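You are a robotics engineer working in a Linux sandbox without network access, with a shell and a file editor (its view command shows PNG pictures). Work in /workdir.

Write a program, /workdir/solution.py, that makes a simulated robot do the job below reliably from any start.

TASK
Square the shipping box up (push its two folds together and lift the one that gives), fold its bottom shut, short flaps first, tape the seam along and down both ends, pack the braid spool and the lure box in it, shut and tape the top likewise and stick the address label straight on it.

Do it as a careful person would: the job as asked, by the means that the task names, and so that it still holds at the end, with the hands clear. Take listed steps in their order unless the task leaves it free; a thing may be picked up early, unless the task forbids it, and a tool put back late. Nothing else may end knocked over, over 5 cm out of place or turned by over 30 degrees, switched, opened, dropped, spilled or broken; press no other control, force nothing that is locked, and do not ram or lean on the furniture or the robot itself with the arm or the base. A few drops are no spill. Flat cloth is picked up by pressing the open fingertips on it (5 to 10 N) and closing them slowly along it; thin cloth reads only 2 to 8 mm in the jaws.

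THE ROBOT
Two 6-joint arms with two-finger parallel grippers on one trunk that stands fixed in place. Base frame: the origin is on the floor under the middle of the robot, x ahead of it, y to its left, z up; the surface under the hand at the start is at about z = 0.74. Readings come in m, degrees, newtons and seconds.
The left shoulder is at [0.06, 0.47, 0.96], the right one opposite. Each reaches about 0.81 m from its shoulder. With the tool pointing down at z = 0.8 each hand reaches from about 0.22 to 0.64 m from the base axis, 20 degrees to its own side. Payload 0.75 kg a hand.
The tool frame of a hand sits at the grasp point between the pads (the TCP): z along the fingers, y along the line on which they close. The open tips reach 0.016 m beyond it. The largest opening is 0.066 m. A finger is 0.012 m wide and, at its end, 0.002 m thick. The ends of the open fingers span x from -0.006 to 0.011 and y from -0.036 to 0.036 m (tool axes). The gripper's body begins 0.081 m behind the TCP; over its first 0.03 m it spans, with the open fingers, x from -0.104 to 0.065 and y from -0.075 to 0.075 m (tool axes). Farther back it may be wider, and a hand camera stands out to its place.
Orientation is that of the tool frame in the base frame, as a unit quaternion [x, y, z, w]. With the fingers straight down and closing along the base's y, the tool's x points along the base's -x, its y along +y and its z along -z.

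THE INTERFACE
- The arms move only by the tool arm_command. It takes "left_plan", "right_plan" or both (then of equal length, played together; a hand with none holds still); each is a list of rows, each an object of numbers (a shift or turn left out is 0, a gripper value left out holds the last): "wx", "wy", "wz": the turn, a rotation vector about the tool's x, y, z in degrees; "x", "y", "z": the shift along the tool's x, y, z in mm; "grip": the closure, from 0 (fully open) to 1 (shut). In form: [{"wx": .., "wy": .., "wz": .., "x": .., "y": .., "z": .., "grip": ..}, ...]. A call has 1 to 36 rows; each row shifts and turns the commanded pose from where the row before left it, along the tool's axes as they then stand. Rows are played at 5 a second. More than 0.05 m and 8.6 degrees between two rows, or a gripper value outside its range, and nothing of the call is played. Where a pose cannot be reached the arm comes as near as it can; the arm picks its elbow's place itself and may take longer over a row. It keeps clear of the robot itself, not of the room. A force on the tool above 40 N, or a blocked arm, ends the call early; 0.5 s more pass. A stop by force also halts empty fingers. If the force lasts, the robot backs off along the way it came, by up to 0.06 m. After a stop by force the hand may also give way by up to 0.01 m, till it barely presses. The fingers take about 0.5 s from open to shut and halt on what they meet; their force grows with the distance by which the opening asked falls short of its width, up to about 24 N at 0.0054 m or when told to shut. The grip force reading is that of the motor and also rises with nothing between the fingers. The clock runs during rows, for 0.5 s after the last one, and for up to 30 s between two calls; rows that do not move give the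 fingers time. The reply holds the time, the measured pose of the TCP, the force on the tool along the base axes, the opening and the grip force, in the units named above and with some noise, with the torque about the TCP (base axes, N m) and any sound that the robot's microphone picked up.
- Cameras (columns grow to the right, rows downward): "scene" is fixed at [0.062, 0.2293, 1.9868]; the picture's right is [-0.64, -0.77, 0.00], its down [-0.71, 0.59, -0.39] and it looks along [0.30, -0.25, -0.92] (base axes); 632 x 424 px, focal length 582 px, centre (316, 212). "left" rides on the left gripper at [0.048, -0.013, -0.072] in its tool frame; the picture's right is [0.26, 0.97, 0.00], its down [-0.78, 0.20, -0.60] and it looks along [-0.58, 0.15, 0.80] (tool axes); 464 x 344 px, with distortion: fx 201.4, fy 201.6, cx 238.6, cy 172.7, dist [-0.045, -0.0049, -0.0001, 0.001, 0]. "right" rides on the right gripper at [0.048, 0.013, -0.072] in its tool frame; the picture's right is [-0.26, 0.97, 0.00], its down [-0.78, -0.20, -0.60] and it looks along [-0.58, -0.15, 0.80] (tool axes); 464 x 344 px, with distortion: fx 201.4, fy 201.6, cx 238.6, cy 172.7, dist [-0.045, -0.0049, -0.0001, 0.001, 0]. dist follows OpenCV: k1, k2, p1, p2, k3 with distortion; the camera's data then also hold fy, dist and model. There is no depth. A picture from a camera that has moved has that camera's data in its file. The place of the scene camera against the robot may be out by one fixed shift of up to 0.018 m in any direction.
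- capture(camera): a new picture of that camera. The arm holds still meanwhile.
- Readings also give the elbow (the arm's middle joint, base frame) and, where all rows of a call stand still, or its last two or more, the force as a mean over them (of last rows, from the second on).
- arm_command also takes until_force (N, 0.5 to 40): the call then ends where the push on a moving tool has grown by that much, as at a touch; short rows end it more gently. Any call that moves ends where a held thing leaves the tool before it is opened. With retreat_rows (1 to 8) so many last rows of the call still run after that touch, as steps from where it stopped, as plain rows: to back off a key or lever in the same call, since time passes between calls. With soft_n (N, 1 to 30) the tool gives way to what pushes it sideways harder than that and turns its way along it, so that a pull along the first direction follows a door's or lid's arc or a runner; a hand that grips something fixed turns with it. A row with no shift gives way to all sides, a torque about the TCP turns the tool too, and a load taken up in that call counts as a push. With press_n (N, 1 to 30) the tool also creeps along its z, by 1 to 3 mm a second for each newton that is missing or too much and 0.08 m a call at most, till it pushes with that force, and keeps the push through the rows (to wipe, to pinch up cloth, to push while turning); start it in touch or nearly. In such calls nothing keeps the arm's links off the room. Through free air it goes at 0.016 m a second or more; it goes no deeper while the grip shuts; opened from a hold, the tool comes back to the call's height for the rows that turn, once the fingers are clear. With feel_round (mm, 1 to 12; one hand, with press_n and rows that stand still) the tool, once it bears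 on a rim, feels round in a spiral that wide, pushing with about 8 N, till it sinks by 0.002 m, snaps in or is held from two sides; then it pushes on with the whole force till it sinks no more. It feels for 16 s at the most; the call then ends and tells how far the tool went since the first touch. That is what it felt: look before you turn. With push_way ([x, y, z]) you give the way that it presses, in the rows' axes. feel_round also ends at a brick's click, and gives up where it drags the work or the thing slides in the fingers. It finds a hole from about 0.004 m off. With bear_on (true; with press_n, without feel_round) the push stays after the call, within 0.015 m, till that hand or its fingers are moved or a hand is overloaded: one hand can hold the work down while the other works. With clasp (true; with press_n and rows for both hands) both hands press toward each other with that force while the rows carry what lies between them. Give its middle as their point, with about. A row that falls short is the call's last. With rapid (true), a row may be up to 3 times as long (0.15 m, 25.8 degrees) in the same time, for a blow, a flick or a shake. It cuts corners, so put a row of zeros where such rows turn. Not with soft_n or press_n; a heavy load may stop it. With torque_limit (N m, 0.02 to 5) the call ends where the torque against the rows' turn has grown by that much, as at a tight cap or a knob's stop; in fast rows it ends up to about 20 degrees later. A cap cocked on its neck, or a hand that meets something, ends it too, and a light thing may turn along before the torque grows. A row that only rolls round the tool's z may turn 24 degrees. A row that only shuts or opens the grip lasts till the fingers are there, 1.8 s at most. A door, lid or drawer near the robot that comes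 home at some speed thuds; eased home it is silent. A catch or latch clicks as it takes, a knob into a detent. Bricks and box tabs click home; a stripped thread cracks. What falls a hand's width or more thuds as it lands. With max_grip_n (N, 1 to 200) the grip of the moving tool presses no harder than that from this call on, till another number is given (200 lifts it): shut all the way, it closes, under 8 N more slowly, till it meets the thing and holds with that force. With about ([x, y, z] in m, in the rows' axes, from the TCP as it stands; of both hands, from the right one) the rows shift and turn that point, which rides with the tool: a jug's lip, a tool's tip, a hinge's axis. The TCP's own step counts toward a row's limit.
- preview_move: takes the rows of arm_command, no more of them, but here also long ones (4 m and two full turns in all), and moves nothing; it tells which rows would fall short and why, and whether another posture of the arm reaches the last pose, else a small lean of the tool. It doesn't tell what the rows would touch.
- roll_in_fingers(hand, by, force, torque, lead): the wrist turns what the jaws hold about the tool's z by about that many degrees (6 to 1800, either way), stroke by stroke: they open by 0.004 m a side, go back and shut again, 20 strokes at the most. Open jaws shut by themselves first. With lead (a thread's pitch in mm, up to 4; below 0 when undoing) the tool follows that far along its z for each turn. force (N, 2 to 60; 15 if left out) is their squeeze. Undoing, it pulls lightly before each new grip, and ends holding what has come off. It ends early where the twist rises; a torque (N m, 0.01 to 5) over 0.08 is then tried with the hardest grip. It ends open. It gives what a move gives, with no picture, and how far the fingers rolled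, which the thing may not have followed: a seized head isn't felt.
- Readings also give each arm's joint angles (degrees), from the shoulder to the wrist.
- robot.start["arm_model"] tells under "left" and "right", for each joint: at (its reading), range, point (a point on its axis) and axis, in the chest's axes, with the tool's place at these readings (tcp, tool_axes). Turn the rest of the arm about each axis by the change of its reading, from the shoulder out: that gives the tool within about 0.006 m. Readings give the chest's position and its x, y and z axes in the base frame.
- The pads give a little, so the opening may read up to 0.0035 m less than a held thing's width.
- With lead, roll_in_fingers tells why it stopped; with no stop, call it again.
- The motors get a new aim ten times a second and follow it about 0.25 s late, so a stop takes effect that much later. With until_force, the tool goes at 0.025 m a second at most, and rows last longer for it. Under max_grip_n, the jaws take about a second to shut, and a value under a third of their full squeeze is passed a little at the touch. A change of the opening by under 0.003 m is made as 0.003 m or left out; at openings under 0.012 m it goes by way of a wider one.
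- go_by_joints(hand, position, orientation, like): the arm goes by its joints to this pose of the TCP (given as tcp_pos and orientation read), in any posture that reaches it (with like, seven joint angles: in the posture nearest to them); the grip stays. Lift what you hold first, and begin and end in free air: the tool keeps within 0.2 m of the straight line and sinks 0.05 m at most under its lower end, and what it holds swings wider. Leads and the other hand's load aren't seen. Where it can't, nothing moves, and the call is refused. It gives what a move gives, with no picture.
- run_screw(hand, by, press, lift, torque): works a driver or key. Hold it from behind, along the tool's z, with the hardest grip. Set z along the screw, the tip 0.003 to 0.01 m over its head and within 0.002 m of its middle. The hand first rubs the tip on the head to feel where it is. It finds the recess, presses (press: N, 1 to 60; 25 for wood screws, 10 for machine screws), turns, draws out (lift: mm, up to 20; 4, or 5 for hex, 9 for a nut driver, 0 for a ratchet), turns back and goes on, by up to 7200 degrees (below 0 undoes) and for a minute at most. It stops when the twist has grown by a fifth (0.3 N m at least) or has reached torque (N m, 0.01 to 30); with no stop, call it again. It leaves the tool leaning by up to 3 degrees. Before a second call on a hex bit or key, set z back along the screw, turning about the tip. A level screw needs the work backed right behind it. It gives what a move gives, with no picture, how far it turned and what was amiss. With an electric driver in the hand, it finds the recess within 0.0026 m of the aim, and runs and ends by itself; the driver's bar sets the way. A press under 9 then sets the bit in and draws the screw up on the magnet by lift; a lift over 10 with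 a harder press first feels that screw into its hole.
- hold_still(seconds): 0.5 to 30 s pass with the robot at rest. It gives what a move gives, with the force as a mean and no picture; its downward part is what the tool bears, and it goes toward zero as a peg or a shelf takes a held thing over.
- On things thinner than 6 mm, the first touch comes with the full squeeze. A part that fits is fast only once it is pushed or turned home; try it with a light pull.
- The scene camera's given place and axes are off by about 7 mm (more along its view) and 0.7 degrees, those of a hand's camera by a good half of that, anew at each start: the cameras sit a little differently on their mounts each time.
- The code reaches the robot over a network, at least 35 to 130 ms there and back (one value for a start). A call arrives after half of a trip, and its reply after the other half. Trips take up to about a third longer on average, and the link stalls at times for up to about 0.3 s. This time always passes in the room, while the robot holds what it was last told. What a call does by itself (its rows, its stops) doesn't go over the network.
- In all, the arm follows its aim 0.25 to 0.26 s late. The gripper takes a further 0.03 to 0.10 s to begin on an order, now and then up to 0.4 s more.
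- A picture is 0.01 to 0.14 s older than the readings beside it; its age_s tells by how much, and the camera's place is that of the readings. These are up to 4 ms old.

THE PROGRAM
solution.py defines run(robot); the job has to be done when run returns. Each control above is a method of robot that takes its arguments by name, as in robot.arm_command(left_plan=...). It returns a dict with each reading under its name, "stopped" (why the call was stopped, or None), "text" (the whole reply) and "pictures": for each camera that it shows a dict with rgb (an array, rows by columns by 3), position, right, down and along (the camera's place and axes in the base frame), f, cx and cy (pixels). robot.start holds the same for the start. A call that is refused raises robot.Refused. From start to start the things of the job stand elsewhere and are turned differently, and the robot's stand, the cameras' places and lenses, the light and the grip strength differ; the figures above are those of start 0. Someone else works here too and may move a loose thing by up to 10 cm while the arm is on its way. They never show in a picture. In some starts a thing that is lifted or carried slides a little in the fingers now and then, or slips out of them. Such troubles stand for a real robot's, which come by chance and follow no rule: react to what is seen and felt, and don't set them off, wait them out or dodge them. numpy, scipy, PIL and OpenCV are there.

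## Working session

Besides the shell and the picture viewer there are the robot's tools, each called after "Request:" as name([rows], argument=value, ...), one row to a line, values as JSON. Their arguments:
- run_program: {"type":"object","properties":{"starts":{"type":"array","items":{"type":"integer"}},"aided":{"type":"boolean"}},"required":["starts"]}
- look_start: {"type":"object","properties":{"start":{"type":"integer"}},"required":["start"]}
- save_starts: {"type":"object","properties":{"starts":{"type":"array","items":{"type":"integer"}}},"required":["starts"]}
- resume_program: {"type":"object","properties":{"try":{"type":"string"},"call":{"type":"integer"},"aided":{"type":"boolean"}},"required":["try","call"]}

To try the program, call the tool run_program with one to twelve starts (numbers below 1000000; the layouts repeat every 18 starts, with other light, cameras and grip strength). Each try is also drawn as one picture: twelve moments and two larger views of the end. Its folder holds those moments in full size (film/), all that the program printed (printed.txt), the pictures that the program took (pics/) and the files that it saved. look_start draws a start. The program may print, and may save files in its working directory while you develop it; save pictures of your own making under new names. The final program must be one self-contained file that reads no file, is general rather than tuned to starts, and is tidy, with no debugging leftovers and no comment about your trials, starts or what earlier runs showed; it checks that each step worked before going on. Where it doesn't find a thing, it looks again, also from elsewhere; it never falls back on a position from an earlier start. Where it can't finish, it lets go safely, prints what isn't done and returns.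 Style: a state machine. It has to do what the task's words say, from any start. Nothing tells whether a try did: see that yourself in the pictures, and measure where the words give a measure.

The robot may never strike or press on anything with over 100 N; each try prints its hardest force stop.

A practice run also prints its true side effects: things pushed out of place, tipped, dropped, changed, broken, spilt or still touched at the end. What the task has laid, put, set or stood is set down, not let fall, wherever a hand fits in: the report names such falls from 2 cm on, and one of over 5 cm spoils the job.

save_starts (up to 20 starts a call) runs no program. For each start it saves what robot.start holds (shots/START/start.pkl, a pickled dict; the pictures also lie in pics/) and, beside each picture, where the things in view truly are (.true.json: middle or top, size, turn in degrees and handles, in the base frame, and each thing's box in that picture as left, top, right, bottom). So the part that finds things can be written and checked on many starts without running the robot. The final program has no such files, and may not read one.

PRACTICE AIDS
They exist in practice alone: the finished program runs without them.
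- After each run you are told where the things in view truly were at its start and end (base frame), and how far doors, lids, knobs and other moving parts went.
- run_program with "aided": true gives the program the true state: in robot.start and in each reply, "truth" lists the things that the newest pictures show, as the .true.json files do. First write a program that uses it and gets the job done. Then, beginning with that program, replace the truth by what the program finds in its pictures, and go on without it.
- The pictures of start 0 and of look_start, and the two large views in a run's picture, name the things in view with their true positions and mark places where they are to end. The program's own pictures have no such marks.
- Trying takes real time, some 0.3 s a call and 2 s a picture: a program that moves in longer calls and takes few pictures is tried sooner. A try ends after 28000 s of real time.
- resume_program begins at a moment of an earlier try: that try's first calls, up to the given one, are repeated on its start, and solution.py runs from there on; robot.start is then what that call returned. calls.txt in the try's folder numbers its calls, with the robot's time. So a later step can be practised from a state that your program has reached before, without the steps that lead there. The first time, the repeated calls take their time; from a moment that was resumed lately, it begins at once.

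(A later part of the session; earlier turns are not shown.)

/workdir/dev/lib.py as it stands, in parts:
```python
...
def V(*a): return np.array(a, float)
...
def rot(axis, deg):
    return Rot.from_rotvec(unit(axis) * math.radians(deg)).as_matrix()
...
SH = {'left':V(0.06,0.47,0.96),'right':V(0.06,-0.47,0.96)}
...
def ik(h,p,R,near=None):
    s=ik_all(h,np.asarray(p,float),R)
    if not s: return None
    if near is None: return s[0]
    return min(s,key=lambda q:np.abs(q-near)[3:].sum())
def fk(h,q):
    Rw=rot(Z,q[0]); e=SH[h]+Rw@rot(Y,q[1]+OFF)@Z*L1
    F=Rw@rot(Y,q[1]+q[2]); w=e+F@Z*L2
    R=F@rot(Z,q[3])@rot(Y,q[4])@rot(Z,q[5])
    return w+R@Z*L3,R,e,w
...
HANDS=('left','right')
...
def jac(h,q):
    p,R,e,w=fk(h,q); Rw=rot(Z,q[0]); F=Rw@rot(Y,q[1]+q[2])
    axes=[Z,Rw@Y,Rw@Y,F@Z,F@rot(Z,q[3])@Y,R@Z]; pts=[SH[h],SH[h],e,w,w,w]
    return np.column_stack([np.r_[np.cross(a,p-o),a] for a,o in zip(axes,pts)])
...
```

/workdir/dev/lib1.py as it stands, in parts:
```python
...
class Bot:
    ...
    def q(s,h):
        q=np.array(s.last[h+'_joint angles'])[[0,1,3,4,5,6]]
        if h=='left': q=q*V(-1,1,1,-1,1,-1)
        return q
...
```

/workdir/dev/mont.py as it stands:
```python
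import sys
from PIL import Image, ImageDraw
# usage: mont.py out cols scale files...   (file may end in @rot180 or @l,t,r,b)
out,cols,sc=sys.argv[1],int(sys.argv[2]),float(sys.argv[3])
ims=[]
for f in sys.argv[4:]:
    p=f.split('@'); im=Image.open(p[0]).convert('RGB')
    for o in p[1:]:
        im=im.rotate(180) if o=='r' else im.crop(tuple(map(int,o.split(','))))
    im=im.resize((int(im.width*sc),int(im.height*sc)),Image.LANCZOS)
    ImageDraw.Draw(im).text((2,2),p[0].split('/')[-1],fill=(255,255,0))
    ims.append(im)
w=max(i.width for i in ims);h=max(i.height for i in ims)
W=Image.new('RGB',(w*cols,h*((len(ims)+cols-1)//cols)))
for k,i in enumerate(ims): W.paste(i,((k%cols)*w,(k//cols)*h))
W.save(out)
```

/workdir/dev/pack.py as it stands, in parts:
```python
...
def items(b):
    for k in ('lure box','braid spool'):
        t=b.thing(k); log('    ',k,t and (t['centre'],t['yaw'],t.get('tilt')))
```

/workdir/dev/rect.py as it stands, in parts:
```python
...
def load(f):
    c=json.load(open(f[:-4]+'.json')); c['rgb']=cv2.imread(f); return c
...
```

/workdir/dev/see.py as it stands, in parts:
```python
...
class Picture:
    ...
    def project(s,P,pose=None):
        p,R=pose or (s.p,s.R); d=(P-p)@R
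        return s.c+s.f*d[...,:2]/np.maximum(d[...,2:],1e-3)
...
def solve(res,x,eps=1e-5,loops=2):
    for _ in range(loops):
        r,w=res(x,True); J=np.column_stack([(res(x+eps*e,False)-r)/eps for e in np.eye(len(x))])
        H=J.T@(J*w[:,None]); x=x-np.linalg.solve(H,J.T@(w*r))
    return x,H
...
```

View /tmp/a.png

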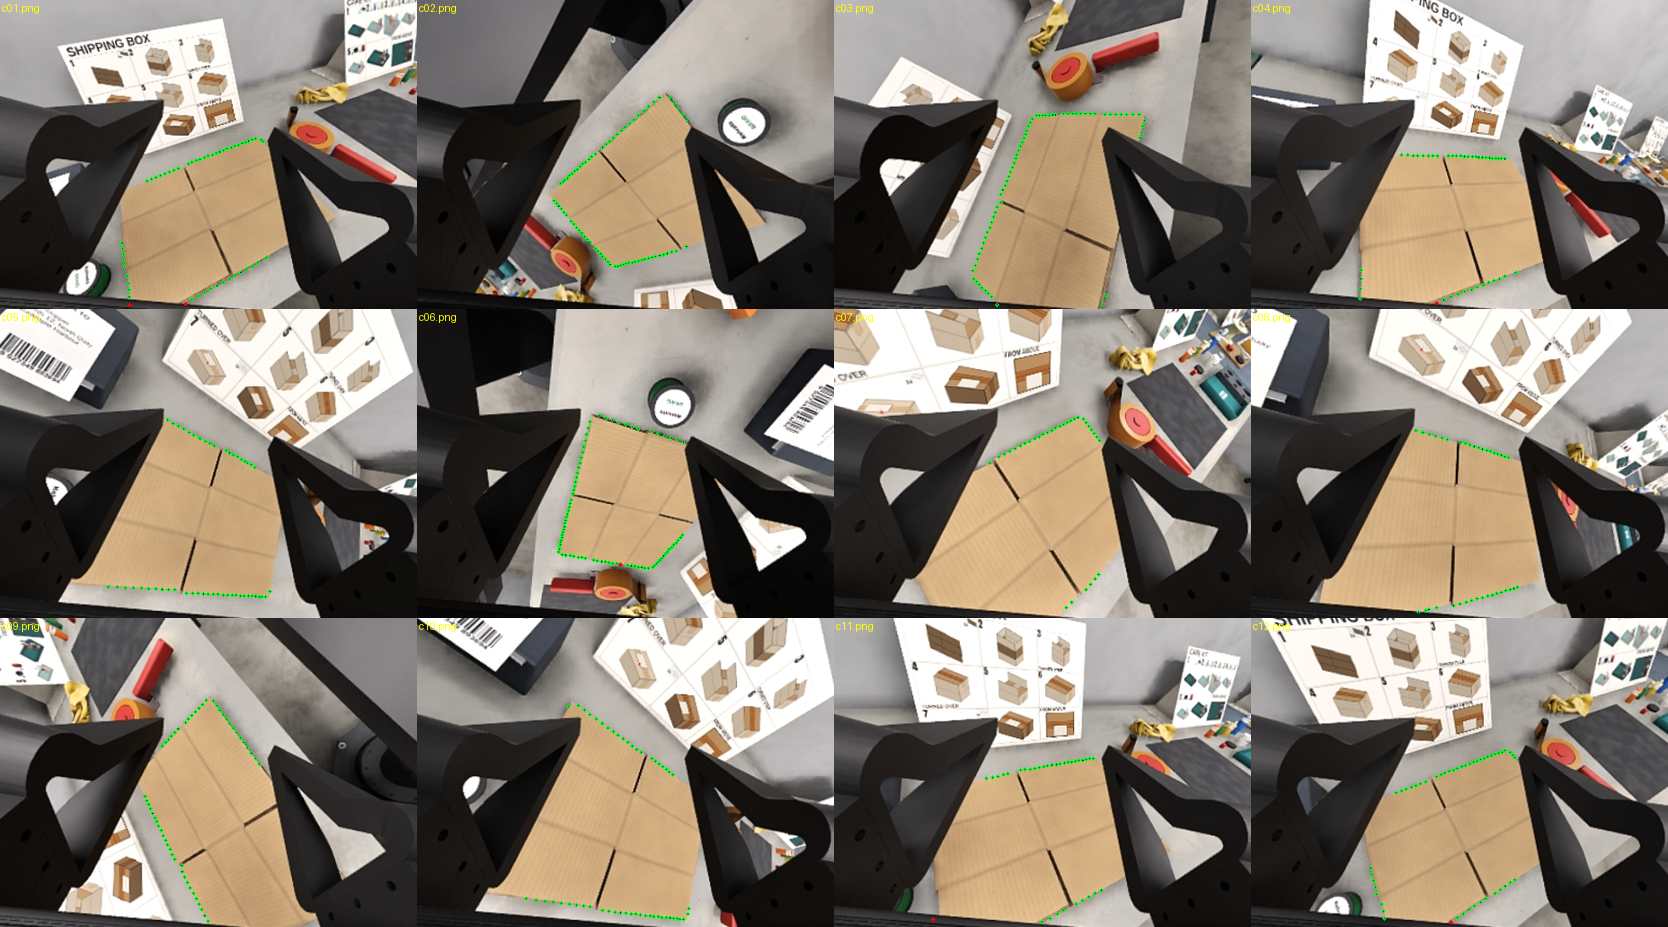

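```bash
cd /workdir/dev; cat > cal2.py <<'E'
from see import *
import sys
out=pickle.load(open('/tmp/cal1.pkl','rb'))
def gtorque(h,q):
    p,R,e,w=fk(h,q); J=jac(h,q); Rw=rot(Z,q[0]); F=Rw@rot(Y,q[1]+q[2])
    axes=[Z,Rw@Y,Rw@Y,F@Z,F@rot(Z,q[3])@Y,R@Z]; pts=[SH[h],SH[h],e,w,w,w]
    masses=[((SH[h]+e)/2,0.8,1),((e+w)/2,0.7,2),(w+R[:,2]*0.08,0.7,4)]
    return np.array([sum(np.cross(c-o,-Z*m*9.8)@a for c,m,k in masses if k>=min(i,4) or (k==4)) for i,(a,o) in enumerate(zip(axes,pts))])
for d,rows in out.items():
  for h in HANDS:
    R_=[r for r in rows if r[0]==h and r[6]>0.8]
    def design(r,kind):
        cam,rd,way,(p0,R0),(p1,R1),H,_,_=r; p=np.array(rd[h+'_tcp_pos']); R=Rot.from_quat(rd[h+'_orientation']).as_matrix()
        qa=np.delete(np.array(rd[h+'_joint angles']),2)*(V(-1,1,1,-1,1,-1) if h=='left' else 1); q=ik(h,p,R,qa); J=jac(h,q); J[:3]+=np.cross(J[3:].T,p0-p).T
        M=np.zeros((6,6)); M[:3,:3]=R; M[3:,3:]=R; g=gtorque(h,q)
        cols=[(J,np.full(6,0.05),'q'),(M,V(.004,.004,.004,.007,.007,.007),'mount')]
        if 'g' in kind: cols.append((J[:,1:5]*g[1:5],V(.01,.01,.05,.05),'g'))
        if 's' in kind: cols.append((J[:,3:4]*np.tanh(g[3]/0.05),V(.02),'s'))
        if 'w' in kind: cols.append((J*way,np.full(6,.01),'w'))
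        if 'b' in kind:
            Bm=np.eye(6); Bm[:3,3:]=np.cross(np.eye(3),p0-SH[h]).T; cols.append((Bm,V(.005,.005,.005,.02,.02,.02),'base'))
        if 'c' in kind: cols.append((np.hstack([J*np.sin(np.radians(q)),J*np.cos(np.radians(q))]),np.full(12,.02),'c'))
        y=np.r_[p1-p0,Rot.from_matrix(R1@R0.T).as_rotvec()]; P0=np.diag(1/V(.02,.02,.02,.1,.1,.1)**2); Hd=H-P0
        return np.hstack([c[0] for c in cols]),np.concatenate([c[1] for c in cols]),Hd/0.25,(H@y)/0.25,y,cols
    for kind in ('','g','w','b','c','gw'):
        D=[design(r,kind) for r in R_]; sg=D[0][1]
        floor=np.diag(V(.0007,.0007,.0007,.002,.002,.002)**2)
        A=np.diag(1/sg**2); bb=0; Ws=[]
        for Jd,_,Hd,g_,y,_ in D:
            K=np.linalg.inv(np.eye(6)+Hd@floor); W=K@Hd; gg=K@g_; A=A+Jd.T@W@Jd; bb=bb+Jd.T@gg; Ws.append((W,gg))
        x=np.linalg.solve(A,bb); chi=0
        for (Jd,*_),(W,gg) in zip(D,Ws):
            e=gg-W@Jd@x; chi+=e@np.linalg.pinv(W,1e-7)@e
        o=f'{d[-7:]} {h[0]} {kind:3s} chi/pic {chi/len(D):5.1f} '; i=0
        for c in D[0][5]:
            v=x[i:i+len(c[1])]; i+=len(c[1])
            if c[2] in('mount','base'): o+=f'{c[2]} {(v[:3]*1000).round()} {np.degrees(v[3:]).round(1)} '
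            elif c[2]!='c': o+=f'{c[2]} {np.degrees(v).round(1)} '
        print(o)
E
python3 cal2.py
```

```text
_start0 l     chi/pic   5.6 q [ 0.2 -0.1  0.1  0.1  0.4 -1.4] mount [ 1. -3. -0.] [-0.3 -0.2 -0. ] 
_start0 l g   chi/pic   5.3 q [ 0.2  0.4 -0.7  0.   0.3 -1.3] mount [ 1. -3. -0.] [-0.3 -0.1  0. ] g [-0.1  0.3  0.2  0.2] 
_start0 l w   chi/pic   5.5 q [ 0.2 -0.   0.1  0.1  0.4 -1.4] mount [ 1. -3. -0.] [-0.3 -0.2 -0. ] w [-0. -0. -0. -0.  0. -0.] 
_start0 l b   chi/pic   3.8 q [ 0.3  0.5  0.1  0.2  0.4 -1.3] mount [ 2. -4. -2.] [-0.4 -0.2 -0. ] base [ 1. -2.  1.] [-0.5  0.4  0. ] 
_start0 l c   chi/pic   4.7 q [ 0.6  0.3  0.1  0.1  0.3 -1.3] mount [ 1. -3.  0.] [-0.3 -0.3  0. ] 
_start0 l gw  chi/pic   5.1 q [ 0.2  0.6 -0.9  0.   0.3 -1.3] mount [ 1. -3. -0.] [-0.3 -0.2  0. ] g [-0.1  0.3  0.1  0.2] w [-0.  0. -0. -0.  0. -0.] 
_start0 r     chi/pic  13.3 q [-1.2  0.1 -0.6  0.7  2.9 -5.9] mount [-9. -3.  6.] [-0.1  0.2 -0.1] 
_start0 r g   chi/pic   8.5 q [-1.2  1.4 -0.6  0.7  3.  -5.9] mount [-9. -3.  4.] [-0.1 -0.1 -0.1] g [-0.2 -0.1 -1.  -1.1] 
_start0 r w   chi/pic  11.4 q [-1.2  0.3 -0.7  0.7  2.9 -5.9] mount [-9. -3.  5.] [-0.1  0.2 -0.1] w [ 0.  -0.2  0.   0.1  0.   0. ] 
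_start0 r b   chi/pic   6.8 q [-0.4 -0.2  0.2  0.8  2.8 -5.2] mount [-9. -1.  4.] [-0.5  0.1 -0.1] base [ 8. -1.  1.] [-0.1 -0.2 -0.1] 
_start0 r c   chi/pic   8.5 q [-1.7  0.2 -0.8  1.   2.7 -5.8] mount [-9. -3.  5.] [-0.1  0.1 -0.1] 
_start0 r gw  chi/pic   8.4 q [-1.2  1.4 -0.6  0.7  3.  -5.9] mount [-9. -3.  5.] [-0.1 -0.1 -0.1] g [-0.2 -0.1 -1.  -1.1] w [0. 0. 0. 0. 0. 0.] 
start16 l     chi/pic   3.9 q [ 0.  -0.2  0.6 -1.  -1.9  0.3] mount [ 6.  4. -3.] [-0.  -0.7 -0. ] 
start16 l g   chi/pic   3.5 q [-0.  -0.9  0.7 -0.9 -2.   0.2] mount [ 6.  4. -2.] [ 0.1 -0.7 -0. ] g [ 0.1 -0.   0.2 -0.2] 
start16 l w   chi/pic   3.7 q [-0.  -0.2  0.6 -1.  -1.9  0.3] mount [ 6.  4. -3.] [-0.  -0.7 -0. ] w [-0.  0. -0. -0.  0.  0.] 
start16 l b   chi/pic   3.1 q [ 0.3  0.2  0.  -0.9 -1.9  0.6] mount [ 4.  4. -1.] [-0.3 -0.5 -0. ] base [-6.  1.  1.] [-0.2  0.3  0.1] 
start16 l c   chi/pic   3.1 q [-0.1 -0.8  0.9 -0.9 -1.3  0.2] mount [ 5.  4. -1.] [ 0.  -0.8 -0. ] 
start16 l gw  chi/pic   3.4 q [-0.  -0.8  0.7 -0.9 -2.   0.2] mount [ 6.  4. -2.] [ 0.  -0.7 -0. ] g [ 0.1 -0.   0.2 -0.3] w [-0.  0. -0. -0.  0.  0.] 
start16 r     chi/pic   7.5 q [-1.1 -0.2  0.   2.9  0.4  2.3] mount [0. 2. 0.] [-0.2 -0.   0. ] 
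start16 r g   chi/pic   7.2 q [-1.1 -0.3 -0.6  3.   0.4  2.3] mount [0. 3. 0.] [-0.2 -0.   0. ] g [ 0.   0.2 -0.1 -0.2] 
start16 r w   chi/pic   7.2 q [-1.1 -0.3  0.1  2.9  0.3  2.3] mount [-0.  2.  0.] [-0.2 -0.   0. ] w [ 0.   0.  -0.  -0.  -0.  -0.1] 
start16 r b   chi/pic   5.6 q [-1.2  0.5 -0.3  2.7  0.4  2.1] mount [-0.  3.  0.] [0. 0. 0.] base [-2.  0.  1.] [ 0.6  0.1 -0.2] 
start16 r c   chi/pic   6.0 q [-0.3 -0.4  0.4  3.   0.2  2.3] mount [-1.  2.  2.] [-0.2 -0.1  0. ] 
start16 r gw  chi/pic   6.9 q [-1.1 -0.3 -0.6  3.   0.4  2.3] mount [0. 3. 0.] [-0.2 -0.   0. ] g [ 0.   0.2 -0.2 -0.1] w [ 0.   0.  -0.  -0.   0.  -0.1] 
_start4 l     chi/pic   5.4 q [ 0.7 -0.1  0.2 -1.1  0.7  0.3] mount [ 0. -0. -8.] [ 0.  -0.1  0. ] 
_start4 l g   chi/pic   5.0 q [ 0.7  0.4 -0.4 -1.1  0.7  0.4] mount [-0.  0. -7.] [ 0. -0.  0.] g [-0.1  0.3  0.5  0.2] 
_start4 l w   chi/pic   4.1 q [ 0.7 -0.2  0.3 -1.2  0.7  0.3] mount [-0.  0. -7.] [ 0.  -0.1  0. ] w [ 0.  -0.1 -0.  -0.2 -0.   0. ] 
_start4 l b   chi/pic   3.6 q [ 0.7 -0.7  0.6 -1.   0.8  0.6] mount [ 0.  1. -9.] [-0.1  0.1  0. ] base [ 1. -2. -0.] [0.1 0.7 0.1] 
_start4 l c   chi/pic   4.6 q [-0.2 -0.1  0.2 -1.2  0.9  0.4] mount [ 0. -0. -8.] [ 0. -0.  0.] 
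_start4 l gw  chi/pic   3.7 q [ 0.7  0.2 -0.6 -1.3  0.7  0.4] mount [-0.  0. -7.] [0.1 0.  0. ] g [-0.1  0.3  0.3  0.3] w [ 0.  -0.1 -0.  -0.2 -0.   0. ] 
_start4 r     chi/pic  12.1 q [ 0.4  0.1 -0.3 -2.6  1.2  1. ] mount [-7.  2.  3.] [ 0.1  0.4 -0. ] 
_start4 r g   chi/pic   9.9 q [ 0.5  0.8  0.8 -2.7  1.3  1. ] mount [-7.  2.  3.] [ 0.1  0.2 -0. ] g [-0.1 -0.4 -0.8 -0.2] 
_start4 r w   chi/pic  11.7 q [ 0.4  0.1 -0.3 -2.7  1.2  1. ] mount [-7.  2.  3.] [ 0.1  0.4 -0. ] w [ 0. -0.  0. -0.  0. -0.] 
_start4 r b   chi/pic   4.1 q [ 0.5 -0.3  0.5 -2.7  1.1  1.1] mount [-4.  3.  3.] [ 0.   0.2 -0. ] base [6. 3. 3.] [-0.1  0.3  0.1] 
_start4 r c   chi/pic   8.9 q [-0.4  2.4 -1.4 -2.8  1.1  1.1] mount [-5.  3.  0.] [ 0.1  0.3 -0. ] 
_start4 r gw  chi/pic   9.3 q [ 0.5  0.9  0.9 -2.7  1.3  1. ] mount [-6.  2.  3.] [ 0.1  0.1 -0. ] g [-0.1 -0.5 -1.1 -0.2] w [-0.  -0.1 -0.  -0.1  0.  -0. ] 
```

```bash
cd /workdir/dev; cat > t.py <<'E'
from see import *
import glob
CAMP={'left':V(0.048,-0.013,-0.072),'right':V(0.048,0.013,-0.072)}
M={('0','left'):V(2,-4,-2),('0','right'):V(-9,-1,4),('16','left'):V(4,4,-1),('16','right'):V(0,3,0),('4','left'):V(0,1,-9),('4','right'):V(-4,3,3)}
k=0
for s in ('0','16','4'):
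    c,B,data=pickle.load(open(f'/workdir/runs/067_start{s}/cal.pkl','rb'))
    for h in HANDS:
        D=[d for d in data if d[0]==h]; im=np.percentile(np.array([Picture(h,d[1]).rgb for d in D]),75,axis=0).astype('u1')
        pic=Picture(h,D[0][1]); rd=D[0][2]; R=Rot.from_quat(rd[h+'_orientation']).as_matrix(); p=np.array(rd[h+'_tcp_pos'])
        print(s,h,(R.T@(pic.p-p)*1000).round(1),pic.f,pic.c,pic.size)
        im=cv2.resize(im[...,::-1],None,fx=3,fy=3,interpolation=cv2.INTER_CUBIC)
        for col,off in (((0,0,255),0*X),((0,255,0),M[s,h]/1000)):
            for y in (-.033,.033):
                for x in (-.006,.006):
                    uv=pic.project(p+R@V(x,y,.016),(pic.p+R@off,pic.R)); cv2.circle(im,tuple(int(v) for v in (uv+.5)*3),3,col,-1)
        cv2.imwrite(f'/tmp/c{k}.png',im[240:600,400:1050]); k+=1
E
python3 t.py; python3 mont.py /tmp/a.png 2 0.9 /tmp/c[0-5].png; ls ../runs/05[5-9]*/pics/*right.png ../runs/060*/pics/*right.png ../runs/05[0-4]*/pics/*right.png
```

```text
0 left [ 48.5 -13.2 -72.5] 201.4 [238.6 172.7] [464. 344.]
0 right [ 48.5  12.6 -71.9] 201.4 [238.6 172.7] [464. 344.]
16 left [ 48.9 -13.8 -72.2] 201.4 [238.6 172.7] [464. 344.]
16 right [ 48.3  12.2 -71.7] 201.4 [238.6 172.7] [464. 344.]
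4 left [ 48.5 -13.2 -72.9] 201.4 [238.6 172.7] [464. 344.]
4 right [ 48.6  12.1 -71.8] 201.4 [238.6 172.7] [464. 344.]
../runs/055_start4/pics/164_right.png
../runs/055_start4/pics/170_right.png
../runs/060_start4/pics/236_right.pngls: cannot access '../runs/05[0-4]*/pics/*right.png': No such file or directory
```

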